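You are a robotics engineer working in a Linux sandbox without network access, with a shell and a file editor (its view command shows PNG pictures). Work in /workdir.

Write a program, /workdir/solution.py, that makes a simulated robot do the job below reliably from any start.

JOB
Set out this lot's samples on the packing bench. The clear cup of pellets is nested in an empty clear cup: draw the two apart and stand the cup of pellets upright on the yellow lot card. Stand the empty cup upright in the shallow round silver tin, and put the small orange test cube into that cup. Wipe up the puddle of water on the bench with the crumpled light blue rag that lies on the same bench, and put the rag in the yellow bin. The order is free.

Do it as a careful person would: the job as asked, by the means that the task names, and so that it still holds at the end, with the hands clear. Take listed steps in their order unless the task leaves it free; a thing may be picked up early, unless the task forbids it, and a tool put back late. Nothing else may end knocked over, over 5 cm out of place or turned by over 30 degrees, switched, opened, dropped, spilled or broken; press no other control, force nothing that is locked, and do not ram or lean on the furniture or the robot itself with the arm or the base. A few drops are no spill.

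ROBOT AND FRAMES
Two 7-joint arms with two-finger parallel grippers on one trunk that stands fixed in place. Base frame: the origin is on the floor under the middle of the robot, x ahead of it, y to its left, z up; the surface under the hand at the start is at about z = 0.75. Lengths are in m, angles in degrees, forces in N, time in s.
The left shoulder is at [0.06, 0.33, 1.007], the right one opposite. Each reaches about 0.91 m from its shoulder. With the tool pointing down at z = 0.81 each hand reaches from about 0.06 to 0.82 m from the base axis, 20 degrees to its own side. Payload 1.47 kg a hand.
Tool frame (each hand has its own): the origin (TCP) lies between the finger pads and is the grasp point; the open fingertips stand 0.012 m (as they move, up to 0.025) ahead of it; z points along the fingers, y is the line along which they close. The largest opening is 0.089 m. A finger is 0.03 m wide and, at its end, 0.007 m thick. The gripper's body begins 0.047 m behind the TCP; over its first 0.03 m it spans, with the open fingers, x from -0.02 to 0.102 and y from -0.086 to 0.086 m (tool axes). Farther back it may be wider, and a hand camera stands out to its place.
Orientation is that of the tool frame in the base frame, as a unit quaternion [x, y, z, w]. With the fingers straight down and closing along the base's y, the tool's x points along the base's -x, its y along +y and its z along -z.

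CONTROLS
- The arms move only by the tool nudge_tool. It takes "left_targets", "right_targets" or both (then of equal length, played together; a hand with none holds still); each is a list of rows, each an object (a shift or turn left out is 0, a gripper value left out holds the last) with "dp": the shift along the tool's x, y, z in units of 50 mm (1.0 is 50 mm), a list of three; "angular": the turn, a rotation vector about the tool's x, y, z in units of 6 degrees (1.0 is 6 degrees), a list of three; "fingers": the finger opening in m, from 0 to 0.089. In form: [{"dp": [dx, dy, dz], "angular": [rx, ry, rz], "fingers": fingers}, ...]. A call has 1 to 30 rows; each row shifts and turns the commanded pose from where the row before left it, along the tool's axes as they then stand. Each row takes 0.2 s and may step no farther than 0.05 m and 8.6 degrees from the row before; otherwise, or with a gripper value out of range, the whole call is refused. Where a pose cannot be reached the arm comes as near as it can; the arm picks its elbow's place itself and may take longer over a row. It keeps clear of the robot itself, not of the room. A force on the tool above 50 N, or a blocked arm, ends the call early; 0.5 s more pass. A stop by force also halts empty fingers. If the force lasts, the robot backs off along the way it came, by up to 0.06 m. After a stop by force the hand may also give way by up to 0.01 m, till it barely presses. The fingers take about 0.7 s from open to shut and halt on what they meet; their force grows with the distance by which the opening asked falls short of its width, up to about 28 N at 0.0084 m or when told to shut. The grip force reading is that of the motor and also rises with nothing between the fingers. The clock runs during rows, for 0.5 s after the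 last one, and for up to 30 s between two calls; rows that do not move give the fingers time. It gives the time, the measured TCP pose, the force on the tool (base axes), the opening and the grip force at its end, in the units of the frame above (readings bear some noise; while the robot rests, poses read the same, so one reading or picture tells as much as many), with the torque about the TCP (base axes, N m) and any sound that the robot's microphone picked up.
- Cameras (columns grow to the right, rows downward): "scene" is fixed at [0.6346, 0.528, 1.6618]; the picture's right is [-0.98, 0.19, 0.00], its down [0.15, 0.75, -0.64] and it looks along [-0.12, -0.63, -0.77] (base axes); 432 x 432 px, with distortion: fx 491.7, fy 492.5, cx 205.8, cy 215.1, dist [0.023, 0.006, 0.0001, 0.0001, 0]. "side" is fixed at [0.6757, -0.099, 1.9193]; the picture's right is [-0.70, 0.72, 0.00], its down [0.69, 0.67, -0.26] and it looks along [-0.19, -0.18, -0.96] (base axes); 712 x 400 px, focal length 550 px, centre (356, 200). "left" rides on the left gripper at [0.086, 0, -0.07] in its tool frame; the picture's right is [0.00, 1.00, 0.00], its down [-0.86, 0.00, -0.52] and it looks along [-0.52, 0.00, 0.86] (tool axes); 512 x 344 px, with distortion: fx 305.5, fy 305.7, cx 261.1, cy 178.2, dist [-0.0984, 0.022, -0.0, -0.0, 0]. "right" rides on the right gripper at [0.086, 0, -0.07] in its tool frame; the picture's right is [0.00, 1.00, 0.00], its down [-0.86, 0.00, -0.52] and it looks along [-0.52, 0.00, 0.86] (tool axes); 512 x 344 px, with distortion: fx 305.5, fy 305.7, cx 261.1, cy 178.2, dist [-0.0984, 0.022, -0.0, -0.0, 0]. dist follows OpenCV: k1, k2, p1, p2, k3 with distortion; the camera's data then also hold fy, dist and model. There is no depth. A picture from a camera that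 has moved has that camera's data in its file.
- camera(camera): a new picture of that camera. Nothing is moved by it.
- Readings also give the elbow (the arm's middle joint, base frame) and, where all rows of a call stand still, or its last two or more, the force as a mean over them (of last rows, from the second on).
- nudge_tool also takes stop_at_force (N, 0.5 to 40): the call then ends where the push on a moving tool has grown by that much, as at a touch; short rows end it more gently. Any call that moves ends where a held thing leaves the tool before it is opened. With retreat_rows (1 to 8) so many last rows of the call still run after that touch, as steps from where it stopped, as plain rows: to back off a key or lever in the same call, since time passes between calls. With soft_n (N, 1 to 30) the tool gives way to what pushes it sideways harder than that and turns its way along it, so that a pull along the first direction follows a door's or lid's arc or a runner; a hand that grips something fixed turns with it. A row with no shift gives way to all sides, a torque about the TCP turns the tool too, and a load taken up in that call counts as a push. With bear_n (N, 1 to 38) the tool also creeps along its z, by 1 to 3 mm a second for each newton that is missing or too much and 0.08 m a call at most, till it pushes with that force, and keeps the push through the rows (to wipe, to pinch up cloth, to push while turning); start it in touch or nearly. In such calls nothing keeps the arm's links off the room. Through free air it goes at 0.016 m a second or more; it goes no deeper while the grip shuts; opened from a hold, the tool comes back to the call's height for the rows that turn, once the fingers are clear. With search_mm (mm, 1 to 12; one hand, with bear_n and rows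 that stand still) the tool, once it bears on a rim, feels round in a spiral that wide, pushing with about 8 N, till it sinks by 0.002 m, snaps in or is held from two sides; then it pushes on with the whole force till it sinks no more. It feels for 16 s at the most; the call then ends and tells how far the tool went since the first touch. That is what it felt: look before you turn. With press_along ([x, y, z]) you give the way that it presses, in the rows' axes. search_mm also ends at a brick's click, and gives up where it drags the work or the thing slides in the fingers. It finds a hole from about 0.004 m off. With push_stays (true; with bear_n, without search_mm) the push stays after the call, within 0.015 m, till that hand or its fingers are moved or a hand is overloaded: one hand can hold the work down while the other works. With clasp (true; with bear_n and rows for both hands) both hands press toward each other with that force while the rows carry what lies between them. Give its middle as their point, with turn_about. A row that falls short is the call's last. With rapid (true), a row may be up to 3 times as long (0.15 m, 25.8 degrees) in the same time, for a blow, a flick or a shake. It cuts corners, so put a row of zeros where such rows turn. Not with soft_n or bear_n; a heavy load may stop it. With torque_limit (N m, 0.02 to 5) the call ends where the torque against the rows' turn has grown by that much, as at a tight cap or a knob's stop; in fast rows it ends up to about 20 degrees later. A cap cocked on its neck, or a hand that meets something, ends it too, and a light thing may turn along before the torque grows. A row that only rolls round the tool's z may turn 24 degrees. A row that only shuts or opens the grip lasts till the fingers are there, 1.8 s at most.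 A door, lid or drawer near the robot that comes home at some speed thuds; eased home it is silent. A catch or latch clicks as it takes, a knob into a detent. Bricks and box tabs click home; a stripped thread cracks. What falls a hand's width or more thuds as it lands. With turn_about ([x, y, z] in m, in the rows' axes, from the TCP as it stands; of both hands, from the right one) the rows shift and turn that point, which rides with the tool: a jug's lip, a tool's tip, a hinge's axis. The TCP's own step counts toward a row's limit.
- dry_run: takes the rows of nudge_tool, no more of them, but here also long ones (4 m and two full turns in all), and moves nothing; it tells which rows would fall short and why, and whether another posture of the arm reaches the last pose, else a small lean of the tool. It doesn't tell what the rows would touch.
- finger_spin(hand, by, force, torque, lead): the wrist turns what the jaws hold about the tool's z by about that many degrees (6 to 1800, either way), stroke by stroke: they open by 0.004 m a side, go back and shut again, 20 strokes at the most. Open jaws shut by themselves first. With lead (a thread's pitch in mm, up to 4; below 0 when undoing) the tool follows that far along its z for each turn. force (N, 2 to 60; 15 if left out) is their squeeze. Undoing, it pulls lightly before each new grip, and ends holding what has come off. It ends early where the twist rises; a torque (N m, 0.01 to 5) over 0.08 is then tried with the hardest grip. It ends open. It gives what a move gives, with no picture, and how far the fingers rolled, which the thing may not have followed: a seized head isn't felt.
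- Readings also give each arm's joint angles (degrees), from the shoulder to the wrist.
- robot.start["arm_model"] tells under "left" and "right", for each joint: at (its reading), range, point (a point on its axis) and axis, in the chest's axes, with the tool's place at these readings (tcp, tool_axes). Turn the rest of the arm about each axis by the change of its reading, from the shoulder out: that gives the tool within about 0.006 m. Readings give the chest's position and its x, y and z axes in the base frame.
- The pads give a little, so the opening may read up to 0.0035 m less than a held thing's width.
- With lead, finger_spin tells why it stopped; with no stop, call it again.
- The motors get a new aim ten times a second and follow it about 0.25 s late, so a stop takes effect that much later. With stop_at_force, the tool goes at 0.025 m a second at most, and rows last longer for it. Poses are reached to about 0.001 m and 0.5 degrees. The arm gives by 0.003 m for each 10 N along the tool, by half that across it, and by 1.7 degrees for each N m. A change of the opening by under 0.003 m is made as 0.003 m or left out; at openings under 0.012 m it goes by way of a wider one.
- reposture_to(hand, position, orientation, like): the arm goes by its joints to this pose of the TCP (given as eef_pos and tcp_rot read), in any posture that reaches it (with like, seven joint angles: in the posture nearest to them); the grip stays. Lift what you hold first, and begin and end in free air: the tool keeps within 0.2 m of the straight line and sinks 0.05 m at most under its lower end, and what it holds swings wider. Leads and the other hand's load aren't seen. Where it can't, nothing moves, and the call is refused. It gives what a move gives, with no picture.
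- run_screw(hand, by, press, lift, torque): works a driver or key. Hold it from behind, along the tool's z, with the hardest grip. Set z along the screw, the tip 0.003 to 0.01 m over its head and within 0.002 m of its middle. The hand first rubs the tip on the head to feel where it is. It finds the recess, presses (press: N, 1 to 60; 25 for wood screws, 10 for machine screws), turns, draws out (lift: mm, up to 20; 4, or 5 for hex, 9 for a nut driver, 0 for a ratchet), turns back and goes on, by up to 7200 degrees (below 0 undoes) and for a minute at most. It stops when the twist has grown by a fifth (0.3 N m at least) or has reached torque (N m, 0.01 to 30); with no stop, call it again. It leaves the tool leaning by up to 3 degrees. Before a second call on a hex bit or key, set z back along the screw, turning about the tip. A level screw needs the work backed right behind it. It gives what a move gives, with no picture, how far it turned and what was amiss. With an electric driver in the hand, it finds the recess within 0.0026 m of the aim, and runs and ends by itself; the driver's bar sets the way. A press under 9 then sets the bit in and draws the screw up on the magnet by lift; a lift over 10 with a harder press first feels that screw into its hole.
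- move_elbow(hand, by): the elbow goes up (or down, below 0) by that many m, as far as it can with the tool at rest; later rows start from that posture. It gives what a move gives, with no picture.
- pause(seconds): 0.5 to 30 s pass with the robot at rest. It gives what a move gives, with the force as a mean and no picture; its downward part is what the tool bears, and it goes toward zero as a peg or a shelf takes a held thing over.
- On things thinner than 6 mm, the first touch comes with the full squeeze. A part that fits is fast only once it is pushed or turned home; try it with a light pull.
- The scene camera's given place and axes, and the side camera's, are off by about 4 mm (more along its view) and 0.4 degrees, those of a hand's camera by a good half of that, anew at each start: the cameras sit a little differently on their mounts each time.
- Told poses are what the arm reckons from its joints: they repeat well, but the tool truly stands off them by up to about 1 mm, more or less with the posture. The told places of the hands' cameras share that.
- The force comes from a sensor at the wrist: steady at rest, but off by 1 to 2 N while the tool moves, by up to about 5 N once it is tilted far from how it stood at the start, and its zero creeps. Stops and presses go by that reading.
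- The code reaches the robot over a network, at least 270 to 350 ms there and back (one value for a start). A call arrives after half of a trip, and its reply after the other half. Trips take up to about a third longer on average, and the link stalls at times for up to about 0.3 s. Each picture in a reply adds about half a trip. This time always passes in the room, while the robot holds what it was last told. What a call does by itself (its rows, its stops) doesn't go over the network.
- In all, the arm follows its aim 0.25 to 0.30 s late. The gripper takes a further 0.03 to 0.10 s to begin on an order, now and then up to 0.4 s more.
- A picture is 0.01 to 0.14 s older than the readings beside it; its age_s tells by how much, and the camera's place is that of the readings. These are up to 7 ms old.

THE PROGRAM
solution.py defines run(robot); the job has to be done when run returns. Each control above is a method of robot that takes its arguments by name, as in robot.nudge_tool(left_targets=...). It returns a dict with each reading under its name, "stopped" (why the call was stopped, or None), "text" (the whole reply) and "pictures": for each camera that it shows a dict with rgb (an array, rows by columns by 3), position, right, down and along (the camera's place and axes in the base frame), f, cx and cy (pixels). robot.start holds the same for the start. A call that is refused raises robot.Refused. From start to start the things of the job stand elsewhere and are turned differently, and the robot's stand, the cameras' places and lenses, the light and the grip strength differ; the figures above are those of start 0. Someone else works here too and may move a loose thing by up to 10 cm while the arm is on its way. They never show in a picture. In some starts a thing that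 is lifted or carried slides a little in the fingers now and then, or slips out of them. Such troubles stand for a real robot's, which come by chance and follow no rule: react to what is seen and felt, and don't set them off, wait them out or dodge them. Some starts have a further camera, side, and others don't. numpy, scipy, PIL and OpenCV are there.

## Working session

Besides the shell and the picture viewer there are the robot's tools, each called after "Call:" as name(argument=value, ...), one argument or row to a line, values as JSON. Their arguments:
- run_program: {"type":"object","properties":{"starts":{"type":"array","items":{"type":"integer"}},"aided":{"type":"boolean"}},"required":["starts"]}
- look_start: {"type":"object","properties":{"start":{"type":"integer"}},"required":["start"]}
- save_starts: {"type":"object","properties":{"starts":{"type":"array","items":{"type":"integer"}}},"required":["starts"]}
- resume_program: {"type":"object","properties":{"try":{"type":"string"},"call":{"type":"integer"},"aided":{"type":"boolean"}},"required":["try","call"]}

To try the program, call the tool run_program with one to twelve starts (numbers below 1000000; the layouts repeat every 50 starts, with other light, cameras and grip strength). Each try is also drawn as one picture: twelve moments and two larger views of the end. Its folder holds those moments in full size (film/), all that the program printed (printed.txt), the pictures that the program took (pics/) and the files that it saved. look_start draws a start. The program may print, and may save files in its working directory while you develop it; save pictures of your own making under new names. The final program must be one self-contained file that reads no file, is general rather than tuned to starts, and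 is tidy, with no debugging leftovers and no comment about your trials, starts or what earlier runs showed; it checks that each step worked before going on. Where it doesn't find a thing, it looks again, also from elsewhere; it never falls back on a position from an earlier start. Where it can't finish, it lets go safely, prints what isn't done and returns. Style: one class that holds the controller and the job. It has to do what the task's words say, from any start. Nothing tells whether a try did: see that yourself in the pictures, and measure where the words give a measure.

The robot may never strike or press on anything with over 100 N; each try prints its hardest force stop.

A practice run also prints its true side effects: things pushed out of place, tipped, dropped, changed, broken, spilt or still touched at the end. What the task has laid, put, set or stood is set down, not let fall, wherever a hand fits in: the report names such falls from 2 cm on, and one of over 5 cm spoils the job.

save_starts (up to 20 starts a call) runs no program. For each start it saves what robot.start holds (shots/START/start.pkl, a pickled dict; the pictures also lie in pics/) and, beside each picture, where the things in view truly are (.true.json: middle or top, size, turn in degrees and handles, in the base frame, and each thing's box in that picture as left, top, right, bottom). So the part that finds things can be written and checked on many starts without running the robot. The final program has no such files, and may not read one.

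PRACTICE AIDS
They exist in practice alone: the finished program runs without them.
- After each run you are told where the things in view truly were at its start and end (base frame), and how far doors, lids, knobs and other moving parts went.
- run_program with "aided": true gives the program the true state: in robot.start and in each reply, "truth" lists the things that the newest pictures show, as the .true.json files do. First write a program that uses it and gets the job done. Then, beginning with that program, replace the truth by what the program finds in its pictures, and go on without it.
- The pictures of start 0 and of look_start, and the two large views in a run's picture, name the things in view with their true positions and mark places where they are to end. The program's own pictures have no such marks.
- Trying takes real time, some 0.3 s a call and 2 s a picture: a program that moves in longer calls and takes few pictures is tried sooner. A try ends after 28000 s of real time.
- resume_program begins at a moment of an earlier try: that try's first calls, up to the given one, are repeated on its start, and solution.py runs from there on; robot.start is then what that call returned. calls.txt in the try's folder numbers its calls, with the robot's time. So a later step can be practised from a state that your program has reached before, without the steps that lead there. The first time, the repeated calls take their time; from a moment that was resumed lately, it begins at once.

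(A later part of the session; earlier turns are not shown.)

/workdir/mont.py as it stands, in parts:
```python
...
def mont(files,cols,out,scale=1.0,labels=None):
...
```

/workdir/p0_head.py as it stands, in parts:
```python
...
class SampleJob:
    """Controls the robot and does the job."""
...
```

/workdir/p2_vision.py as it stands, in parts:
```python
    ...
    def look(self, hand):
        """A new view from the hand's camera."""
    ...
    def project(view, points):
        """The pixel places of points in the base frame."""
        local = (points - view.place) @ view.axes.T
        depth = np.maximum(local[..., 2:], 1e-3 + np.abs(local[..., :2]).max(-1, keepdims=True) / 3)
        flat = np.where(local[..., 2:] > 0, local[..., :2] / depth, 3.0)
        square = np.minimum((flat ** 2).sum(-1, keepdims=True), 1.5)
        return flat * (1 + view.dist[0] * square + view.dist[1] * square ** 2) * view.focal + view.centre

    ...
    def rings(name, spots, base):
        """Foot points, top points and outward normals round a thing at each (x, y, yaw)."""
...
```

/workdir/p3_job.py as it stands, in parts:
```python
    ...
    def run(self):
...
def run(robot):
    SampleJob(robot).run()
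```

```bash
cd /workdir && ls runs runs/012_start1 && cat runs/012_start1/log.txt | cut -c1-230 | head -150
```

```text
runs:
004_start0
005_start0
006_start0
007_start0
008_start0
009_start1
010_start1
011_start35
011_start44
012_start1

runs/012_start1:
calls.txt
film
film.png
log.txt
pics
printed.txt
recs.pkl
solution.py
[1 3s]    right 9  [0.3799, -0.4405, 1.1197] F [0.0, 0.2, -0.1] w 0.0887 g 0.0 q7 -143.8 ez 1.25  
[2 5s]    left 8  [0.3502, 0.3002, 1.0704] F [0.1, 0.1, -0.1] w 0.0887 g 0.0 q7 -158.2 ez 1.30  
[3 5s] look left survey
[4 9s]    left 12  [0.3503, -0.0201, 1.0702] F [0.0, 0.1, 0.2] w 0.0887 g 0.0 q7 -168.7 ez 1.28  
[5 9s] look left survey
[6 13s]    left 14  [0.3602, 0.3602, 1.0999] F [0.2, -0.2, 0.1] w 0.0887 g 0.2 q7 -142.4 ez 1.26  
[6 13s] see tin in 3 [0.278  0.3118 0.    ] err [1.  0.8] [0.64 1.  ] cpu 0.2
[6 13s] see card in 3 [  0.3228   0.1808 173.1   ] err [-0.3  1.8] yaw -1 [0.91 1.  ] cpu 1.7
[6 13s] see cube in 3 [2.642e-01 2.150e-02 6.060e+01] err [0.2 2.5] yaw -0 [0.89 0.94] cpu 0.8
[6 13s] see pellet cup in 3 NO  [0.39 0.04] cpu 0.1
[6 13s] see pellet cup in 5 [ 0.3987 -0.08    0.    ] err [-1.3  0. ] [0.99 1.  ] cpu 0.1
[7 18s]    right 8  [0.3803, -0.24, 1.0699] F [-0.5, 0.3, -0.4] w 0.0887 g 0.1 q7 -155.2 ez 1.30  
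[8 18s] look right survey
[9 22s]    right 9  [0.5626, -0.3772, 1.0697] F [-0.4, 0.6, -0.1] w 0.0887 g 0.1 q7 -175.6 ez 1.27  
[10 22s] look right survey
[11 25s]    right 8  [0.3796, -0.4404, 1.1195] F [0.0, 0.7, -0.2] w 0.0887 g 0.1 q7 -147.3 ez 1.26  
[11 25s] see bin in 8 [ 0.347  -0.2025 94.4   ] err [ 2.  -1.5] yaw 0 [0.92 0.99] cpu 1.5
[11 25s] see rag in 8 NO  [0 0] cpu 0.0
[11 25s] see rag in 10 [  0.7383  -0.4776 162.4621] err [-9.7  1.4] [0 0] cpu 0.0
[12 29s]    left 10  [0.3227, 0.1805, 0.9803] F [-0.1, 0.1, 0.1] w 0.0887 g 0.0 q7 -161.7 ez 1.30  
[13 29s] look left find
[13 29s] see card in 13 [  0.3228   0.1795 173.7   ] err [-0.3  0.5] yaw -0 [0.91 1.  ] cpu 1.2
[14 34s]    left 9  [0.3729, -0.0618, 0.9807] F [0.2, 0.2, 0.3] w 0.0887 g 0.0 q7 -168.9 ez 1.27  
[15 34s] look left find
[15 34s] see pellet cup in 15 [ 0.399 -0.08   0.   ] err [-1.  0.] [0.99 1.  ] cpu 0.1
[16 34s] turn pellet cup [-45.   0.]
[17 36s]    left 4  [0.3983, -0.0802, 0.9306] F [0.0, 0.1, -0.4] w 0.0887 g 0.1 q7 -175.5 ez 1.28  
[18 36s] look left close_in
[18 36s] see pellet cup in 18 [ 0.3988 -0.0798  0.    ] err [-1.3  0.3] [0.96 1.  ] cpu 0.0
[19 38s]    left 1  [0.3988, -0.0801, 0.9309] F [0.4, 0.0, 0.3] w 0.0887 g 0.0 q7 -175.5 ez 1.28  
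[20 40s]    left 5  [0.3989, -0.079, 0.8761] F [0.1, 0.0, 0.2] w 0.0887 g 0.0 q7 -175.7 ez 1.27  
[21 40s] look left close_in
[21 40s] see pellet cup in 21 [ 0.3978 -0.0795  0.    ] err [-2.3  0.5] [0.9  0.89] cpu 0.0
[22 42s]    left 1  [0.3975, -0.08, 0.8766] F [0.3, 0.1, 0.5] w 0.0887 g 0.1 q7 -175.5 ez 1.27  
[23 44s]    left 7 {'stop_at_force': 2.0} [0.3978, -0.0804, 0.8504] F [0.2, -0.1, 0.3] w 0.0887 g 0.0 q7 -175.5 ez 1.27  
[24 44s] look left take
[24 44s] see pellet cup in 24 [ 0.3978 -0.079   0.    ] err [-2.3  1. ] [0.76 0.87] cpu 0.0
[25 46s]    left 2  [0.3976, -0.08, 0.8514] F [0.5, 0.3, 2.8] w 0.0653 g 19.3 q7 -175.5 ez 1.27  
[26 50s]    left 11  [0.3974, -0.08, 0.9551] F [0.3, 0.0, -1.0] w 0.0648 g 15.0 q7 -174.8 ez 1.28  
[27 52s]    left 10  [0.3225, 0.1795, 0.9792] F [0.1, 0.0, -0.6] w 0.0648 g 15.0 q7 -159.5 ez 1.28  
[28 52s] look left find
[28 52s] see card in 28 [  0.323    0.1792 173.1   ] err [-0.   0.3] yaw -1 [0.91 1.  ] cpu 3.3
[29 52s] turn card [-15.   0.]
[30 58s]    left 1  [0.3225, 0.1793, 0.9579] F [0.2, -0.1, -0.7] w 0.0648 g 15.1 q7 -159.5 ez 1.28  
[31 58s] look left close_in
[31 58s] see card in 31 [  0.3232   0.1792 173.7   ] err [0.2 0.3] yaw -0 [0.91 1.  ] cpu 0.5
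[32 60s]    left 1  [0.3233, 0.179, 0.958] F [0.0, 0.1, -0.4] w 0.0648 g 15.1 q7 -159.5 ez 1.28  
[33 62s]    left 6  [0.3227, 0.1792, 0.8933] F [0.1, 0.1, -0.7] w 0.0648 g 14.8 q7 -159.6 ez 1.29  
[34 62s] look left close_in
[34 62s] see card in 34 [  0.3232   0.1792 173.7   ] err [0.2 0.3] yaw -0 [0.91 1.  ] cpu 0.6
[35 66s]    left 9 {'stop_at_force': 1.5} [0.3231, 0.1791, 0.8604] F [0.3, 0.1, -0.5] w 0.0648 g 15.0 q7 -159.8 ez 1.30  
[36 68s]    left 13 {'stop_at_force': 1.2} [0.3229, 0.179, 0.8484] F [0.6, 0.3, 0.4] w 0.0648 g 15.5 q7 -159.9 ez 1.30 stopped in row 10 (left hand): the force on the tool changed by as much as was asked; the commanded pose now li
[37 70s]    left 2  [0.3229, 0.179, 0.8484] F [0.3, 0.0, 0.1] w 0.0887 g 0.1 q7 -159.9 ez 1.30  
[38 72s]    left 5  [0.3229, 0.1793, 0.9101] F [0.2, 0.0, 0.0] w 0.0887 g 0.1 q7 -159.4 ez 1.29  
[39 74s]    left 4  [0.3227, 0.1791, 0.98] F [0.1, -0.1, 0.1] w 0.0887 g 0.0 q7 -164.6 ez 1.30  
[40 74s] look left stands_on
[40 74s] see card in 40 NO  [0.35 0.35] cpu 0.1
[40 74s] see pellet cup in 40 NO  [0.28 0.35] cpu 0.0
[40 74s] SETBACK it does not look right
[41 75s]    left 1  [0.3227, 0.1791, 0.98] F [0.3, 0.2, -0.1] w 0.0887 g 0.0 q7 -164.6 ez 1.30  
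[42 75s] look left find
[42 75s] see card in 42 NO  [0.35 0.36] cpu 1.0
[43 79s]    left 4  [0.3232, 0.1793, 1.0702] F [0.2, 0.2, 0.0] w 0.0887 g 0.0 q7 -164.4 ez 1.30  
[44 79s] look left find
[44 79s] see card in 44 NO  [0.36 0.37] cpu 1.4
[45 83s]    left 6  [0.3499, 0.3003, 1.0499] F [0.2, 0.3, -0.1] w 0.0887 g 0.0 q7 -160.6 ez 1.30  
[46 83s] look left find
[46 83s] see card in 46 NO  [0.32 0.42] cpu 1.4
[47 88s]    left 12  [0.3497, -0.0211, 1.0497] F [0.0, 0.1, 0.0] w 0.0887 g 0.1 q7 -168.1 ez 1.28  
[48 88s] look left find
[48 88s] see card in 48 NO  [0.38 0.47] cpu 1.3
[49 95s]    left 20  [0.3604, 0.52, 1.05] F [0.3, 0.2, -0.2] w 0.0887 g 0.1 q7 -161.4 ez 1.30  
[50 95s] look left find
[50 95s] see card in 50 NO  [0.05 0.  ] cpu 0.4
[51 100s]    left 16  [0.5003, 0.1186, 1.0499] F [0.2, 0.3, 0.4] w 0.0887 g 0.0 q7 -172.1 ez 1.26  
[52 100s] look left find
[52 100s] see card in 52 NO  [0.45 0.53] cpu 0.9
[53 104s]    left 9  [0.2497, 0.1197, 1.0501] F [-0.1, 0.1, 0.0] w 0.0887 g 0.1 q7 -166.2 ez 1.30  
[54 104s] look left find
[54 104s] see card in 54 NO  [0.43 0.42] cpu 1.5
[55 109s]    left 9  [0.2589, -0.1322, 1.0495] F [0.2, 0.2, 0.3] w 0.0887 g 0.1 q7 -164.1 ez 1.28  
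[56 109s] look left find
[56 109s] see card in 56 NO  [0.17 0.17] cpu 1.4
[56 109s] SETBACK the card is nowhere to be seen
[57 114s]    left 12  [0.3236, 0.1796, 0.9802] F [0.5, -0.1, 0.4] w 0.0887 g 0.1 q7 -164.2 ez 1.30  
[58 114s] look left find
[58 114s] see card in 58 NO  [0.35 0.36] cpu 1.1
[59 117s]    left 4  [0.3235, 0.179, 1.0702] F [0.4, 0.5, -0.2] w 0.0887 g 0.0 q7 -163.8 ez 1.30  
[60 117s] look left find
[60 117s] see card in 60 NO  [0.36 0.38] cpu 1.6
[61 121s]    left 6  [0.3502, 0.3004, 1.0503] F [-0.4, 0.5, -0.1] w 0.0887 g 0.1 q7 -159.7 ez 1.30  
[62 121s] look left find
[62 121s] see card in 62 NO  [0.32 0.43] cpu 1.5
[63 126s]    left 12  [0.3497, -0.0208, 1.0494] F [0.1, 0.4, -0.1] w 0.0887 g 0.0 q7 -168.5 ez 1.28  
[64 126s] look left find
[64 126s] see card in 64 NO  [0.38 0.46] cpu 1.3
[65 133s]    left 20  [0.361, 0.5199, 1.0496] F [0.3, 0.6, -0.2] w 0.0887 g 0.0 q7 -160.8 ez 1.30  
[66 133s] look left find
[66 133s] see card in 66 NO  [0.05 0.  ] cpu 0.4
[67 138s]    left 16  [0.5005, 0.119, 1.0499] F [0.1, 0.3, -0.1] w 0.0887 g 0.0 q7 -172.6 ez 1.26  
[68 138s] look left find
[68 138s] see card in 68 NO  [0.47 0.53] cpu 0.9
[69 142s]    left 9  [0.2502, 0.1201, 1.05] F [0.4, 0.6, 0.3] w 0.0887 g 0.0 q7 -164.4 ez 1.30  
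[70 142s] look left find
[70 142s] see card in 70 NO  [0.43 0.42] cpu 1.5
[71 147s]    left 9  [0.2595, -0.1321, 1.0487] F [0.5, -0.2, 0.1] w 0.0887 g 0.1 q7 -164.9 ez 1.28  
[72 147s] look left find
[72 147s] see card in 72 NO  [0.15 0.16] cpu 1.4
[72 147s] SETBACK the card is nowhere to be seen
[73 152s]    left 12  [0.3232, 0.1794, 0.9797] F [0.1, 0.3, 0.3] w 0.0887 g 0.1 q7 -163.2 ez 1.30  
[74 152s] look left find
[74 152s] see card in 74 NO  [0.35 0.36] cpu 1.1
[75 156s]    left 4  [0.3239, 0.1792, 1.0697] F [0.4, -0.1, -0.1] w 0.0887 g 0.1 q7 -162.9 ez 1.30  
[76 156s] look left find
[76 156s] see card in 76 NO  [0.36 0.38] cpu 1.4
[77 160s]    left 6  [0.3505, 0.3001, 1.0499] F [0.3, 0.1, 0.2] w 0.0887 g 0.1 q7 -158.1 ez 1.29  
[78 160s] look left find
[78 160s] see card in 78 NO  [0.32 0.43] cpu 1.5
[79 165s]    left 12  [0.3507, -0.0207, 1.0495] F [0.2, 0.0, -0.1] w 0.0887 g 0.1 q7 -168.9 ez 1.28  
[80 165s] look left find
[80 165s] see card in 80 NO  [0.38 0.48] cpu 1.3
[81 172s]    left 20  [0.3604, 0.5196, 1.0502] F [0.1, 0.1, 0.0] w 0.0887 g 0.1 q7 -159.7 ez 1.30  
[82 172s] look left find
[82 172s] see card in 82 NO  [0.05 0.  ] cpu 0.4
[83 176s]    left 16  [0.5006, 0.1194, 1.0489] F [0.1, 0.0, -0.1] w 0.0887 g 0.1 q7 -173.8 ez 1.26  
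[84 176s] look left find
[84 176s] see card in 84 NO  [0.46 0.54] cpu 0.8
[85 180s]    left 9  [0.2502, 0.1192, 1.05] F [-0.1, -0.1, 0.6] w 0.0887 g 0.0 q7 -162.9 ez 1.30  
[86 180s] look left find
[86 180s] see card in 86 NO  [0.43 0.42] cpu 1.5
[87 185s]    left 9  [0.2597, -0.1321, 1.0485] F [0.1, 0.2, 0.4] w 0.0887 g 0.1 q7 -165.9 ez 1.28  
[88 185s] look left find
[88 185s] see card in 88 NO  [0.14 0.12] cpu 1.4
[88 185s] SETBACK the card is nowhere to be seen
[89 192s]    left 17  [0.2787, 0.3112, 0.9803] F [0.2, 0.5, 0.4] w 0.0887 g 0.0 q7 -149.0 ez 1.25  
[90 192s] look left find
[90 192s] see tin in 90 [0.2768 0.3118 0.    ] err [-0.2  0.8] [0.77 1.  ] cpu 0.1
[91 196s]    left 14  [0.374, -0.0616, 0.9792] F [0.4, 0.2, 0.6] w 0.0887 g 0.0 q7 -170.1 ez 1.27  
[92 196s] look left find
[92 196s] see empty cup in 92 [ 0.3982 -0.0798  0.    ] err [-1.8  0.3] [0.97 1.  ] cpu 0.2
[93 196s] turn empty cup [45.  0.]
[94 201s]    left 18  [0.399, -0.0804, 0.9025] F [0.8, -0.3, 0.1] w 0.0887 g 0.1 q7 -91.3 ez 1.27  
[95 201s] look left close_in
[95 201s] see empty cup in 95 [ 0.3982 -0.0805  0.    ] err [-1.8 -0.5] [0.97 1.  ] cpu 0.1
[96 203s]    left 1  [0.3991, -0.0805, 0.9024] F [0.1, 0.0, 0.7] w 0.0887 g 0.0 q7 -91.4 ez 1.27  
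[97 205s]    left 5  [0.3985, -0.0811, 0.8473] F [0.1, -0.1, 0.6] w 0.0887 g 0.1 q7 -93.1 ez 1.26  
[98 205s] look left close_in
[98 205s] see empty cup in 98 [ 0.398  -0.0812  0.    ] err [-2.  -1.3] [0.95 0.96] cpu 0.1
[99 207s]    left 1  [0.3986, -0.0809, 0.849] F [0.2, -0.1, 0.5] w 0.0887 g 0.2 q7 -93.0 ez 1.26  
[100 209s]    left 7 {'stop_at_force': 2.0} [0.398, -0.0807, 0.8225] F [0.2, -0.1, 0.3] w 0.0887 g 0.0 q7 -94.0 ez 1.25  
```

```bash
cd /workdir && cat mont.py geo.py truth.py offl.py t1.py; cat shots/1/pics/000_scene.true.json | head -120
```

```text
import sys,cv2,numpy as np
def mont(files,cols,out,scale=1.0,labels=None):
    ims=[cv2.imread(f) if isinstance(f,str) else f for f in files]
    ims=[cv2.resize(i,None,fx=scale,fy=scale,interpolation=cv2.INTER_CUBIC if scale>1 else cv2.INTER_AREA) for i in ims]
    h=max(i.shape[0] for i in ims);w=max(i.shape[1] for i in ims)
    rows=(len(ims)+cols-1)//cols
    M=np.zeros((rows*h,cols*w,3),np.uint8)
    for k,i in enumerate(ims):
        i=i.copy()
        if labels: cv2.putText(i,str(labels[k]),(3,14),cv2.FONT_HERSHEY_SIMPLEX,0.5,(0,255,255),1)
        M[k//cols*h:k//cols*h+i.shape[0],k%cols*w:k%cols*w+i.shape[1]]=i
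    cv2.imwrite(out,M)
if __name__=='__main__':
    mont(sys.argv[4:],int(sys.argv[1]),sys.argv[3],float(sys.argv[2]),[f.split('/')[-1] for f in sys.argv[4:]])
import numpy as np, cv2, pickle
def K(p): return np.array([[p['f'],0,p['cx']],[0,p.get('fy',p['f']),p['cy']],[0,0,1.]])
def Dc(p): return np.array(p.get('dist',np.zeros(5)),float)
def Rc(p): return np.array([p['right'],p['down'],p['along']],float)
def project(p,X):
    X=np.asarray(X,float); c=(X-np.array(p['position']))@Rc(p).T
    x,y=c[...,0]/c[...,2],c[...,1]/c[...,2]; k=Dc(p); r=x*x+y*y
    s=1+k[0]*r+k[1]*r*r+k[4]*r**3
    return np.stack([(x*s+2*k[2]*x*y+k[3]*(r+2*x*x))*p['f']+p['cx'],(y*s+k[2]*(r+2*y*y)+2*k[3]*x*y)*p.get('fy',p['f'])+p['cy']],-1)
def onplane(p,uv,z):
    uv=np.asarray(uv,float).reshape(-1,1,2); n=cv2.undistortPoints(uv,K(p),Dc(p))[:,0]
    d=np.c_[n,np.ones(len(n))]@Rc(p); o=np.array(p['position'])
    return o+d*((z-o[2])/d[:,2])[:,None]
def ortho(p,x0,x1,y0,y1,z=0.75,res=0.001):
    xs=np.arange(x1,x0,-res); ys=np.arange(y1,y0,-res)
    G=np.stack(np.broadcast_arrays(xs[:,None],ys[None,:],z),-1)
    uv=project(p,G).astype(np.float32)
    return cv2.remap(np.ascontiguousarray(p['rgb'][:,:,::-1]),uv[...,0],uv[...,1],cv2.INTER_CUBIC)
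def L(f): return pickle.load(open(f,'rb'))
import json,glob,pickle,sys,os
import numpy as np
def truth(s):
    T={}
    for f in glob.glob(f'/workdir/shots/{s}/pics/*.true.json'):
        for t in json.load(open(f))['things']:
            T.setdefault(t['name'],t)
    return T
def start(s): return pickle.load(open(f'/workdir/shots/{s}/start.pkl','rb'))
import sys,numpy as np
src=open('/workdir/p0_head.py').read()+open('/workdir/p2_vision.py').read()+'''
    @staticmethod
    def fingertip(opening):
        return np.sqrt(0.055 ** 2 - (opening / 2 - 0.009) ** 2) - 0.030
    def finger_points(self, opening):
        tip, pad = self.fingertip(opening), opening / 2
        side = [(0, tip), (0.007, tip), (0.013, tip - 0.012), (0.017, tip - 0.046), (0.045, tip - 0.07), (0, tip - 0.07)]
        return np.array([[(x, s * (pad + y), z) for y, z in side for x in (-0.015, 0.015)] for s in (-1, 1)])
'''
exec(src)
def job():
    j=SampleJob.__new__(SampleJob); j.wood={}; j.mount={h:np.zeros(3) for h in SIDE}; return j
from offl import *
from truth import *
import time
NM={'pellet cup':'sample cup','empty cup':'weighing cup','tin':'empty sample tin','card':'lot card','cube':'orange test cube','bin':'parts bin'}
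import collections
Rr=collections.defaultdict(list); TT=collections.Counter()
for s in range(50):
    d=start(s); T=truth(s)
    for h in SIDE:
        j=job(); j.base=dict.fromkeys(SHAPES,BENCH); j.base['pellet cup']+=0.004
        v=j.develop(h,d['pictures'][h],d); j.calibrate(h,[v])
        for n in SHAPES:
            t=T[NM[n]]; tr=np.array([*t['centre'][:2],t['yaw']+(90 if n=='bin' else 0)])
            vis=j.outline_score(v,n,tr,3,j.base[n])[2][0]
            t0=time.process_time(); j.last_fit=(0,0,0); f=j.fit(v,n); TT[n]+=time.process_time()-t0
            e=None if f is None else np.linalg.norm(f[:2]-tr[:2])*1000
            Rr[n].append((s,h,vis,e,j.last_fit,f is not None and (f[:2]-tr[:2])*1000))
for n,r in Rr.items():
    good=[x for x in r if x[3] is not None and x[3]<10]; bad=[x for x in r if x[3] is not None and x[3]>=10]; miss=[x for x in r if x[3] is None and x[2]>0.7]
    print(n,'t',round(TT[n]/100,2),'good',len(good),'bias',np.mean([x[5] for x in good],0).round(1),'err',np.percentile([x[3] for x in good],[50,90,100]).round(1),'contrast',np.percentile([x[4][0] for x in good],[0,10,50]).round(2),'col',np.percentile([x[4][1] for x in good],[0,10,50]).round(2))
    print('   bad',len(bad),[(x[0],x[1][0],round(float(x[2]),1),int(x[3]),np.round(x[4],2).tolist()) for x in bad][:8])
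    print('   miss',len(miss),[(x[0],x[1][0],round(float(x[2]),1),np.round(x[4],2).tolist()) for x in miss][:8])
{"time_s": 0.0, "things": [{"name": "sample cup", "centre": [0.4, -0.08, 0.799], "size": [0.068, 0.066, 0.09], "yaw": -90.0, "tilt": 0, "foot_top_z": [0.754, 0.844], "box": [202, 214, 228, 254]}, {"name": "lot card", "centre": [0.323, 0.179, 0.75], "size": [0.127, 0.076, 0.001], "yaw": -6.0, "tilt": 0, "foot_top_z": [0.75, 0.751], "box": [258, 289, 318, 325]}, {"name": "weighing cup", "centre": [0.4, -0.08, 0.79], "size": [0.08, 0.078, 0.08], "yaw": -90.0, "tilt": 0, "foot_top_z": [0.75, 0.83], "box": [200, 217, 230, 256]}, {"name": "empty sample tin", "centre": [0.277, 0.311, 0.761], "size": [0.092, 0.09, 0.023], "yaw": 3.0, "tilt": 0, "foot_top_z": [0.75, 0.773], "box": [316, 319, 356, 355]}, {"name": "orange test cube", "centre": [0.264, 0.019, 0.76], "size": [0.02, 0.02, 0.02], "yaw": -29.0, "tilt": 0, "foot_top_z": [0.75, 0.77], "box": [272, 249, 280, 260]}, {"name": "bench rag", "centre": [0.748, -0.479, 0.759], "corners": [[0.807, -0.479, 0.753], [0.711, -0.428, 0.751], [0.692, -0.504, 0.751], [0.793, -0.516, 0.751]], "top_z": 0.778, "own_corners": [[0.711, -0.428, 0.751], [0.692, -0.504, 0.751], [0.793, -0.516, 0.751], [0.804, -0.476, 0.752]], "lies_open": 0.33, "box": [35, 187, 74, 203]}, {"name": "parts bin", "centre": [0.345, -0.201, 0.787], "size": [0.1, 0.12, 0.075], "yaw": -176.0, "tilt": 0, "foot_top_z": [0.75, 0.825], "box": [189, 180, 240, 233]}, {"name": "bagged spool", "centre": [0.61, 0.04, 0.781], "size": [0.198, 0.198, 0.062], "yaw": -70.0, "tilt": 0, "foot_top_z": [0.75, 0.812], "box": [115, 258, 199, 338]}, {"name": "desiccant sachet", "centre": [0.55, -0.2, 0.753], "corners": [[0.585, -0.176, 0.756], [0.516, -0.174, 0.756], [0.514, -0.224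, 0.756], [0.583, -0.226, 0.756]], "top_z": 0.756, "box": [133, 226, 162, 244]}, {"name": "desiccant sachet", "centre": [0.55, -0.13, 0.753], "corners": [[0.588, -0.112, 0.756], [0.52, -0.099, 0.756], [0.511, -0.149, 0.756], [0.58, -0.161, 0.756]], "top_z": 0.756, "box": [142, 243, 171, 260]}]}
```

```bash
cd /workdir && grep -n -E "stands_on|turn cube|left 2 |take|wet|right|bin" runs/012_start1/log.txt | sed -n 8,200p | cut -c1-220 | head -150; ls runs/012_start1/pics | wc -l; ls runs/012_start1/pics | head
```

```text
36:[24 44s] look left take
38:[25 46s]    left 2  [0.3976, -0.08, 0.8514] F [0.5, 0.3, 2.8] w 0.0653 g 19.3 q7 -175.5 ez 1.27  
53:[37 70s]    left 2  [0.3229, 0.179, 0.8484] F [0.3, 0.0, 0.1] w 0.0887 g 0.1 q7 -159.9 ez 1.30  
56:[40 74s] look left stands_on
59:[40 74s] SETBACK it does not look right
151:[101 209s] look left take
153:[102 212s]    left 2  [0.3988, -0.0813, 0.8242] F [0.1, 0.5, 3.1] w 0.076 g 15.2 q7 -94.0 ez 1.25  
159:[107 221s]    left 2  [0.2775, 0.3119, 0.9548] F [0.1, 0.3, 0.2] w 0.0751 g 13.8 q7 -125.3 ez 1.16  
170:[116 235s]    left 2  [0.277, 0.3122, 0.8286] F [0.2, 0.0, 0.5] w 0.0887 g 0.1 q7 -124.1 ez 1.19  
173:[119 239s] look left stands_on
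176:[119 239s] SETBACK it does not look right
288:[196 343s] turn cube [-7.  0.]
298:[204 356s] look left take
300:[205 358s]    left 2  [0.2638, 0.019, 0.7868] F [0.5, -0.2, 0.6] w 0.026 g 25.2 q7 -130.3 ez 1.30  
301:[206 359s]    left 2  [0.2638, 0.019, 0.7868] F [0.5, -0.4, 0.4] w 0.0396 g 0.1 q7 -130.3 ez 1.30  
307:[210 364s] turn cube [-5.  0.]
317:[218 376s] look left take
319:[219 378s]    left 2  [0.2639, 0.019, 0.7868] F [0.2, -0.4, 0.6] w 0.026 g 24.2 q7 -129.5 ez 1.30  
320:[220 380s]    left 2  [0.2639, 0.019, 0.7868] F [0.3, -0.5, 0.5] w 0.0399 g 0.0 q7 -129.5 ez 1.30  
326:[224 385s] turn cube [-5.  0.]
337:[233 398s] look left take
339:[234 400s]    left 2  [0.2629, 0.0196, 0.7872] F [0.2, 0.2, 0.8] w 0.026 g 25.1 q7 -129.6 ez 1.30  
340:[235 402s]    left 2  [0.2629, 0.0196, 0.7871] F [0.2, -0.1, 0.6] w 0.0396 g 0.0 q7 -129.6 ez 1.30  
346:[239 406s] turn cube [-4.  0.]
356:[247 419s] look left take
358:[248 421s]    left 2  [0.263, 0.0198, 0.7863] F [0.6, -0.1, 0.7] w 0.026 g 25.4 q7 -127.6 ez 1.30  
359:[249 422s]    left 2  [0.263, 0.0198, 0.7863] F [0.3, 0.2, 0.5] w 0.0399 g 0.1 q7 -127.6 ez 1.30  
363:[252 431s]    right 9  [0.5617, -0.378, 0.9797] F [0.1, 0.3, 0.0] w 0.0887 g 0.0 q7 -173.7 ez 1.28  
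364:[253 431s] look right find_puddle
365:[253 431s] wet [(1341, [0.58, -0.399])]
366:[254 433s]    right 3  [0.5571, -0.3892, 0.9793] F [0.0, 0.2, -0.2] w 0.0887 g 0.1 q7 -175.0 ez 1.27  
367:[255 433s] look right find_puddle
368:[255 433s] wet [(1342, [0.58, -0.399]), (758, [0.396, -0.446]), (26, [0.422, -0.387]), (7, [0.354, -0.509]), (4, [0.351, -0.496])]
369:[256 435s]    right 6  [0.5656, -0.3883, 0.979] F [0.0, 0.1, -0.1] w 0.0887 g 0.0 q7 -156.6 ez 1.30  
370:[257 435s] look right find
372:[258 438s]    right 8  [0.7351, -0.4752, 0.8991] F [-0.3, 0.1, 0.1] w 0.0648 g 0.0 q7 -175.5 ez 1.16  
373:[259 440s]    right 3  [0.7348, -0.475, 0.8391] F [0.3, 0.4, 0.2] w 0.0648 g 0.1 q7 -175.2 ez 1.15  
374:[260 440s] look right take_rag
376:[261 443s]    right 2  [0.7375, -0.4765, 0.8085] F [0.3, 0.2, -0.2] w 0.0648 g 0.1 q7 -175.2 ez 1.14  
377:[262 446s]    right 7 {'stop_at_force': 4.0} [0.7373, -0.477, 0.7832] F [-0.2, 0.1, -0.1] w 0.0648 g 0.1 q7 -175.2 ez 1.13  
378:[263 448s]    right 2  [0.7376, -0.4762, 0.7836] F [-0.3, -0.2, 0.6] w 0.0032 g 25.0 q7 -175.1 ez 1.13  
379:[264 450s]    right 7  [0.7375, -0.4764, 0.8894] F [0.1, 0.4, -0.6] w 0.0032 g 24.5 q7 -174.7 ez 1.16  
380:[265 451s]    right 3  [0.7371, -0.4763, 0.954] F [-0.1, 0.2, -0.8] w 0.0032 g 24.5 q7 -174.5 ez 1.16  
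381:[266 454s]    right 9  [0.5655, -0.3173, 0.9544] F [0.3, 0.0, -0.5] w 0.0032 g 25.4 q7 -156.2 ez 1.29  
382:[267 456s]    right 6  [0.5657, -0.3173, 0.8099] F [0.2, 0.1, 0.1] w 0.0032 g 24.7 q7 -155.8 ez 1.26  
383:[268 459s]    right 11 {'stop_at_force': 3.0} [0.5657, -0.3178, 0.7819] F [0.0, 0.4, 1.1] w 0.0032 g 25.0 q7 -155.6 ez 1.26 stopped in row 10 (right hand): the force on the tool changed by as much as was asked; the c
384:[269 463s]    right 16 {'bear_n': 5} [0.5131, -0.4479, 0.7808] F [1.0, 2.7, 5.3] w 0.0032 g 24.9 q7 -173.2 ez 1.27  
385:[270 467s]    right 16 {'bear_n': 5} [0.5818, -0.3285, 0.7799] F [-1.0, -2.6, 5.2] w 0.0032 g 25.3 q7 -155.0 ez 1.25  
386:[271 471s]    right 16 {'bear_n': 5} [0.5443, -0.4589, 0.7796] F [1.0, 2.8, 5.7] w 0.0032 g 24.9 q7 -172.2 ez 1.26  
387:[272 475s]    right 16 {'bear_n': 5} [0.6103, -0.3409, 0.7794] F [-2.0, -2.1, 5.1] w 0.0032 g 24.7 q7 -155.5 ez 1.23  
388:[273 479s]    right 16 {'bear_n': 5} [0.5748, -0.4713, 0.7794] F [0.9, 2.5, 4.4] w 0.0032 g 24.9 q7 -171.8 ez 1.24  
389:[274 484s]    right 16 {'bear_n': 5} [0.6428, -0.3551, 0.7794] F [-1.2, -1.8, 4.8] w 0.0032 g 24.8 q7 -156.1 ez 1.22  
390:[275 486s]    right 8  [0.642, -0.3529, 0.887] F [0.0, 0.1, -0.3] w 0.0032 g 24.8 q7 -157.2 ez 1.25  
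391:[276 488s]    right 3  [0.6421, -0.3532, 0.9543] F [0.2, 0.4, -1.2] w 0.0032 g 25.0 q7 -157.6 ez 1.26  
392:[277 489s]    right 2  [0.6101, -0.3252, 0.9887] F [-0.1, 0.3, -0.4] w 0.0032 g 25.0 q7 -155.3 ez 1.28  
393:[278 489s] look right water_left
394:[278 489s] wet []
395:[279 491s]    right 6  [0.5493, -0.4735, 0.9892] F [-0.2, 0.4, -0.5] w 0.0032 g 25.4 q7 -173.7 ez 1.29  
396:[280 491s] look right water_left
397:[280 491s] wet []
398:[281 496s]    right 13  [0.3467, -0.2028, 0.9797] F [0.1, 0.0, -0.4] w 0.0032 g 24.5 q7 -170.9 ez 1.30  
399:[282 496s] look right find
400:[282 496s] see bin in 282 NO  [0.37 0.51] cpu 0.9
401:[283 499s]    right 4  [0.3468, -0.2036, 1.0698] F [0.2, 0.3, -0.4] w 0.0032 g 24.6 q7 -170.1 ez 1.30  
402:[284 499s] look right find
403:[284 499s] see bin in 284 NO  [0.31 0.39] cpu 1.2
404:[285 502s]    right 2  [0.3799, -0.2411, 1.0491] F [-0.2, 0.4, 0.0] w 0.0032 g 25.1 q7 -169.1 ez 1.30  
405:[286 502s] look right find
406:[286 502s] see bin in 286 [ 0.3465 -0.2025 94.4   ] err [ 1.5 -1.5] yaw 0 [0.7  0.76] cpu 1.2
407:[287 505s]    right 4  [0.3465, -0.2025, 0.9793] F [0.2, 0.5, -0.4] w 0.0032 g 24.8 q7 -170.7 ez 1.30  
408:[288 505s] look right find
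409:[288 505s] see bin in 288 NO  [0.37 0.49] cpu 0.8
410:[289 509s]    right 11  [0.5629, -0.3785, 1.0489] F [-0.1, 0.3, -0.4] w 0.0032 g 25.0 q7 -164.1 ez 1.29  
411:[290 509s] look right find
412:[290 509s] see bin in 290 NO  [0. 0.] cpu 0.2
413:[291 512s]    right 7  [0.5452, -0.1974, 1.0493] F [0.2, 0.0, -0.3] w 0.0032 g 24.9 q7 -163.6 ez 1.28  
414:[292 512s] look right find
415:[292 512s] see bin in 292 NO  [0. 0.] cpu 0.2
416:[293 516s]    right 10  [0.3498, -0.0201, 1.049] F [0.1, 0.2, -0.3] w 0.0032 g 25.0 q7 -166.0 ez 1.29  
417:[294 516s] look right find
418:[294 516s] see bin in 294 [ 0.3458 -0.201  93.8   ] err [0.8 0. ] yaw -0 [0.89 0.88] cpu 1.4
419:[295 520s]    right 7  [0.3452, -0.2019, 0.9793] F [0.0, 0.5, -0.5] w 0.0032 g 24.9 q7 -170.9 ez 1.30  
420:[296 520s] look right find
421:[296 520s] see bin in 296 NO  [0.37 0.52] cpu 0.9
422:[297 524s]    right 9  [0.4006, -0.4208, 1.0486] F [0.0, 0.6, -0.6] w 0.0027 g 25.0 q7 -167.0 ez 1.30  
423:[298 524s] look right find
424:[298 524s] see bin in 298 [ 0.3457 -0.2028 94.4   ] err [ 0.7 -1.8] yaw 0 [0.92 1.  ] cpu 1.1
425:[299 529s]    right 9  [0.3461, -0.2028, 0.9787] F [0.1, 0.4, -0.3] w 0.0027 g 24.8 q7 -170.3 ez 1.30  
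426:[300 529s] look right find
427:[300 529s] see bin in 300 NO  [0.37 0.56] cpu 0.9
428:[300 529s] SETBACK the bin is nowhere to be seen
429:[301 531s]    right 1  [0.3463, -0.2031, 0.9788] F [0.1, 0.3, -0.5] w 0.0027 g 24.9 q7 -170.3 ez 1.30  
430:[302 531s] look right find
431:[302 531s] see bin in 302 NO  [0.37 0.52] cpu 0.9
432:[303 534s]    right 4  [0.3464, -0.2034, 1.0693] F [0.1, 0.5, -0.5] w 0.0027 g 25.0 q7 -169.6 ez 1.30  
433:[304 534s] look right find
434:[304 534s] see bin in 304 NO  [0.33 0.45] cpu 1.2
435:[305 537s]    right 2  [0.3804, -0.2401, 1.0486] F [-0.4, 0.6, -0.3] w 0.0027 g 24.7 q7 -168.9 ez 1.31  
436:[306 537s] look right find
437:[306 537s] see bin in 306 [ 0.3465 -0.2025 94.4   ] err [ 1.5 -1.5] yaw 0 [0.73 0.78] cpu 1.4
438:[307 541s]    right 4  [0.347, -0.2032, 0.9789] F [0.0, 0.4, -0.6] w 0.0027 g 25.1 q7 -170.5 ez 1.30  
439:[308 541s] look right find
440:[308 541s] see bin in 308 NO  [0.35 0.48] cpu 0.9
441:[309 546s]    right 11  [0.5631, -0.3783, 1.0494] F [-0.1, 0.4, -0.4] w 0.0027 g 25.2 q7 -163.9 ez 1.29  
442:[310 546s] look right find
443:[310 546s] see bin in 310 NO  [0. 0.] cpu 0.1
444:[311 548s]    right 7  [0.5453, -0.1975, 1.0493] F [0.1, 0.4, -0.6] w 0.0027 g 24.5 q7 -163.5 ez 1.28  
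445:[312 548s] look right find
446:[312 548s] see bin in 312 NO  [0. 0.] cpu 0.2
447:[313 552s]    right 10  [0.3502, -0.0205, 1.0488] F [0.2, 0.2, -0.6] w 0.0032 g 24.9 q7 -165.9 ez 1.29  
448:[314 552s] look right find
449:[314 552s] see bin in 314 [ 0.3455 -0.2008 93.8   ] err [0.5 0.3] yaw -0 [0.89 0.85] cpu 1.3
450:[315 556s]    right 7  [0.3464, -0.2013, 0.9784] F [-0.1, 0.4, -0.4] w 0.0027 g 25.0 q7 -170.9 ez 1.30  
451:[316 556s] look right find
452:[316 556s] see bin in 316 NO  [0.37 0.5 ] cpu 0.9
453:[317 560s]    right 9  [0.4008, -0.421, 1.0487] F [0.0, 0.2, -0.7] w 0.0027 g 24.8 q7 -166.8 ez 1.30  
454:[318 560s] look right find
455:[318 560s] see bin in 318 [ 0.3452 -0.203  94.4   ] err [ 0.2 -2. ] yaw 0 [0.92 1.  ] cpu 1.1
456:[319 565s]    right 9  [0.3461, -0.2036, 0.9785] F [-0.3, 0.3, -0.4] w 0.0027 g 25.1 q7 -170.0 ez 1.30  
457:[320 565s] look right find
458:[320 565s] see bin in 320 [ 0.3565 -0.191   4.4   ] err [11.5 10. ] yaw 0 [0.62 0.81] cpu 0.8
459:[321 565s] turn bin [4. 0.]
460:[322 568s]    right 4  [0.3571, -0.1917, 0.959] F [0.0, 0.5, -0.3] w 0.0027 g 25.1 q7 -163.6 ez 1.29  
461:[323 568s] look right close_in
462:[323 568s] see bin in 323 NO  [0.72 0.5 ] cpu 0.3
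463:[324 571s]    right 5  [0.358, -0.1917, 0.9783] F [0.0, 0.0, -0.7] w 0.0027 g 25.1 q7 -170.4 ez 1.30  
464:[325 571s] look right find
465:[325 571s] see bin in 325 NO  [0.31 0.46] cpu 0.9
466:[326 574s]    right 4  [0.3558, -0.1909, 1.0704] F [0.1, -0.2, -0.4] w 0.0027 g 24.8 q7 -168.7 ez 1.30  
467:[327 574s] look right find
468:[327 574s] see bin in 327 NO  [0.31 0.37] cpu 1.1
469:[328 577s]    right 3  [0.3794, -0.2401, 1.0509] F [0.4, 0.4, -1.4] w 0.0027 g 25.0 q7 -168.3 ez 1.30  
470:[329 577s] look right find
471:[329 577s] see bin in 329 [ 0.3462 -0.2028 93.8   ] err [ 1.2 -1.8] yaw -0 [0.74 0.76] cpu 1.3
472:[330 581s]    right 4  [0.3455, -0.2026, 0.9804] F [-0.1, 0.1, -0.2] w 0.0027 g 24.6 q7 -169.6 ez 1.30  
473:[331 581s] look right find
474:[331 581s] see bin in 331 NO  [0.37 0.52] cpu 0.9
475:[332 585s]    right 11  [0.5617, -0.3773, 1.0516] F [0.5, 0.3, -1.0] w 0.0027 g 24.8 q7 -164.0 ez 1.29  
476:[333 585s] look right find
477:[333 585s] see bin in 333 NO  [0. 0.] cpu 0.1
478:[334 588s]    right 7  [0.5444, -0.1967, 1.0505] F [-0.1, 0.6, -0.7] w 0.0027 g 24.6 q7 -163.7 ez 1.28  
479:[335 588s] look right find
480:[335 588s] see bin in 335 NO  [0. 0.] cpu 0.2
481:[336 592s]    right 10  [0.3493, -0.0194, 1.0494] F [-0.1, 0.4, -0.4] w 0.0027 g 24.5 q7 -165.8 ez 1.29  
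482:[337 592s] look right find
483:[337 592s] see bin in 337 [ 0.346  -0.2013 93.8   ] err [ 1.  -0.3] yaw -0 [0.89 0.88] cpu 1.1
484:[338 596s]    right 7  [0.3455, -0.201, 0.9797] F [-0.2, 0.5, -0.7] w 0.0027 g 25.0 q7 -169.6 ez 1.30  
485:[339 596s] look right find
486:[339 596s] see bin in 339 NO  [0.35 0.54] cpu 0.9
487:[340 600s]    right 9  [0.3995, -0.4201, 1.0514] F [-0.1, -0.1, -0.7] w 0.0027 g 24.8 q7 -166.4 ez 1.30  
350
000_left.json
000_left.png
000_right.json
000_right.png
000_scene.json
000_scene.png
000_side.json
000_side.png
004_left.json
004_left.png
```

```bash
cd /workdir && cat > show.py <<'E'
import sys,pickle,cv2,numpy as np
from mont import mont
def recs(run):
    import glob
    f=glob.glob(f'/workdir/runs/{run}*/recs.pkl')[0] if not run.endswith('.pkl') else run
    R=pickle.load(open(f,'rb'))
    for r in R: r['pic']['rgb']=cv2.imdecode(r['pic']['png'],1)
    return R
if __name__=='__main__':
    R=recs(sys.argv[1]); ids=[int(a) for a in sys.argv[4:]]
    S=[r for i in ids for r in R if r['id']==i] if ids else R
    mont([np.ascontiguousarray(r['pic']['rgb'][:,:,::-1]) for r in S],int(sys.argv[2]),'v/show.png',float(sys.argv[3]),[f"{r['id']} {r['caller']}" for r in S])
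E
python3 show.py 012_start1 3 1 40 44 52 119 204 282 286 255 278
```

```text
(no output)
```

View /workdir/v/show.png

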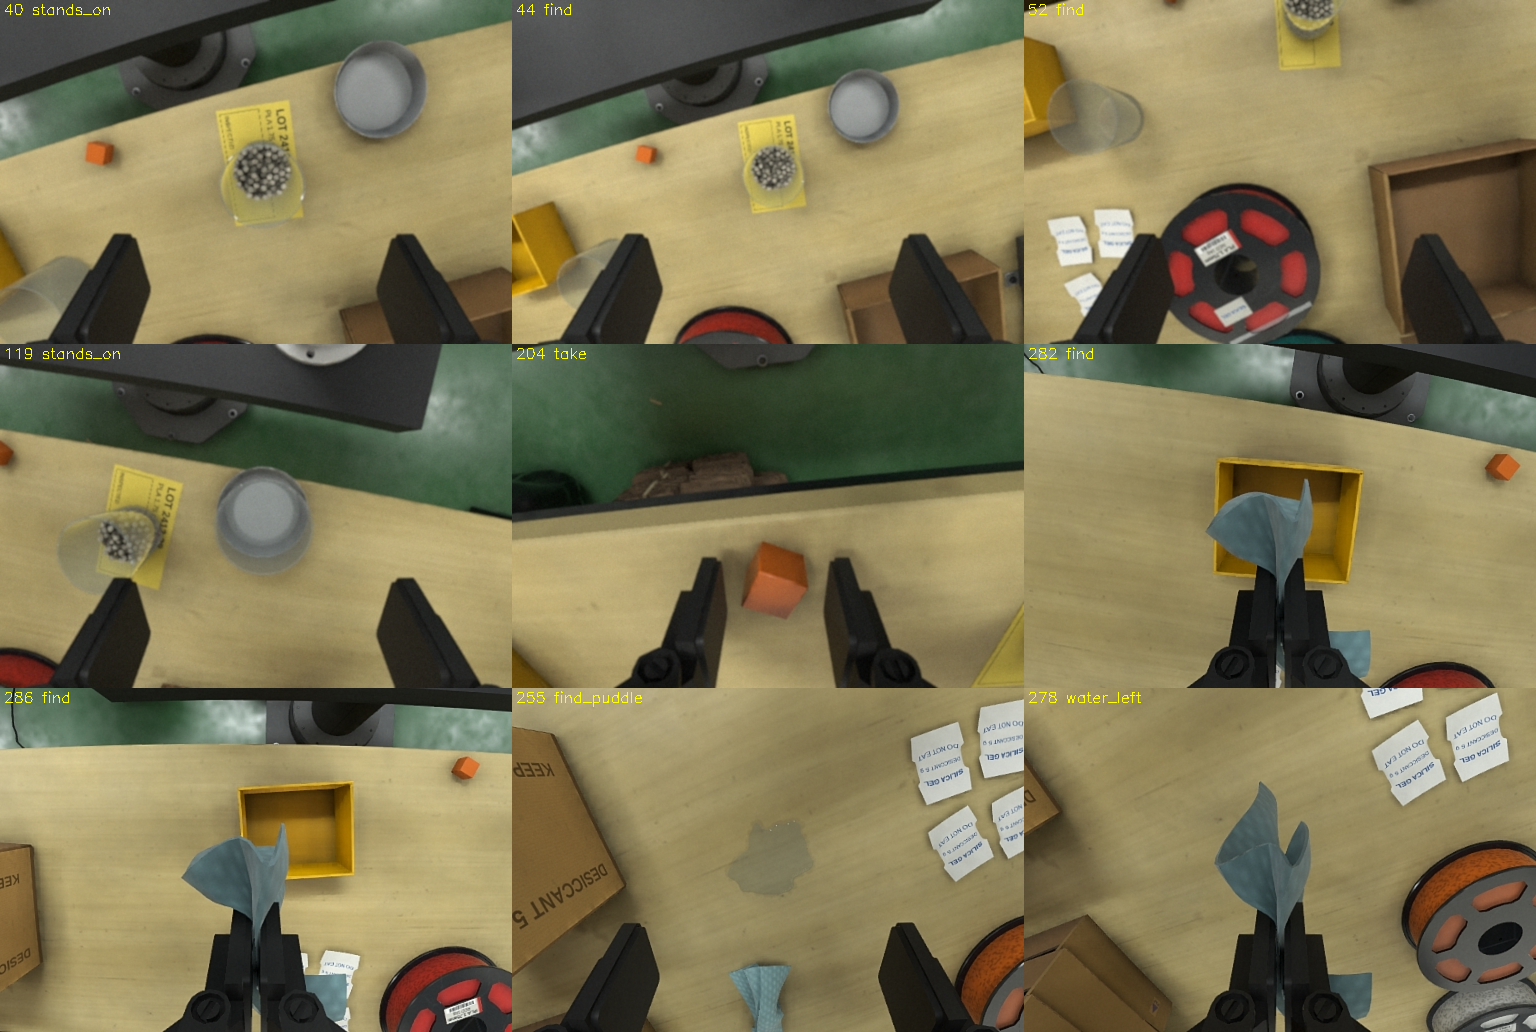

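```bash
cd /workdir && cat > off.py <<'E'
import sys,glob,pickle,cv2,numpy as np,time
from show import recs
from mont import mont
src=''.join(open(f'/workdir/{p}.py').read() for p in('p0_head','p1_arm','p2_vision','p3_job'))
exec(src)
NM={'pellet cup':'sample cup','empty cup':'weighing cup','tin':'empty sample tin','card':'lot card','cube':'orange test cube','bin':'parts bin','rag':'bench rag'}
class FR:
    def __init__(s,r): s.start=dict(r['reading']); s.r=r
    def camera(s,camera): return {'pictures':{camera:s.r['pic']}}
def load(r,R=None):
    j=SampleJob(FR(r)); j.wood=dict(r['wood']); j.mount=dict((R[-1] if R else r)['mount']); j.held[r['hand']]=r['held']; j.hang=dict(r['hang']); j.base=dict(r['base']); j.nested=r['nested']; j.spot=dict(r['spot'])
    return j,j.look(r['hand'])
def tspot(r,n):
    t=r['truth'][NM[n]]; return np.array([*t['centre'][:2],t.get('yaw',0)+(90 if n=='bin' else 0)])
def bgr(r): return np.ascontiguousarray(r['pic']['rgb'][:,:,::-1]).copy()
def draw(im,j,v,n,spot,col=(0,0,255),sc=1):
    f,t,_=j.rings(n,spot,j.base[n])
    for p in j.project(v,np.vstack([f[0],t[0]])): cv2.circle(im,tuple(np.round((p+0.5)*sc-0.5).astype(int)),1 if sc>1 else 0,col,-1)
E
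cat > t3.py <<'E'
from off import *
R=recs('012_start1'); ims=[]
for i,ns in ((15,['empty cup','pellet cup']),(92,['empty cup']),(90,['tin']),(119,['tin','empty cup']),(40,['pellet cup','card']),(52,['empty cup'])):
    r=[r for r in R if r['id']==i][0]; j,v=load(r,R); im=cv2.resize(bgr(r),None,fx=4,fy=4,interpolation=cv2.INTER_CUBIC)
    for n,c in zip(ns,((0,0,255),(255,0,0))): draw(im,j,v,n,tspot(r,n),c,4)
    c=j.project(v,np.array([*tspot(r,ns[0])[:2],0.79]))*4; x,y=int(np.clip(c[0]-260,0,2048-520)),int(np.clip(c[1]-260,0,1376-520))
    ims.append(im[y:y+520,x:x+520])
mont(ims,3,'v/show.png')
E
python3 t3.py
```

```text
(no output)
```

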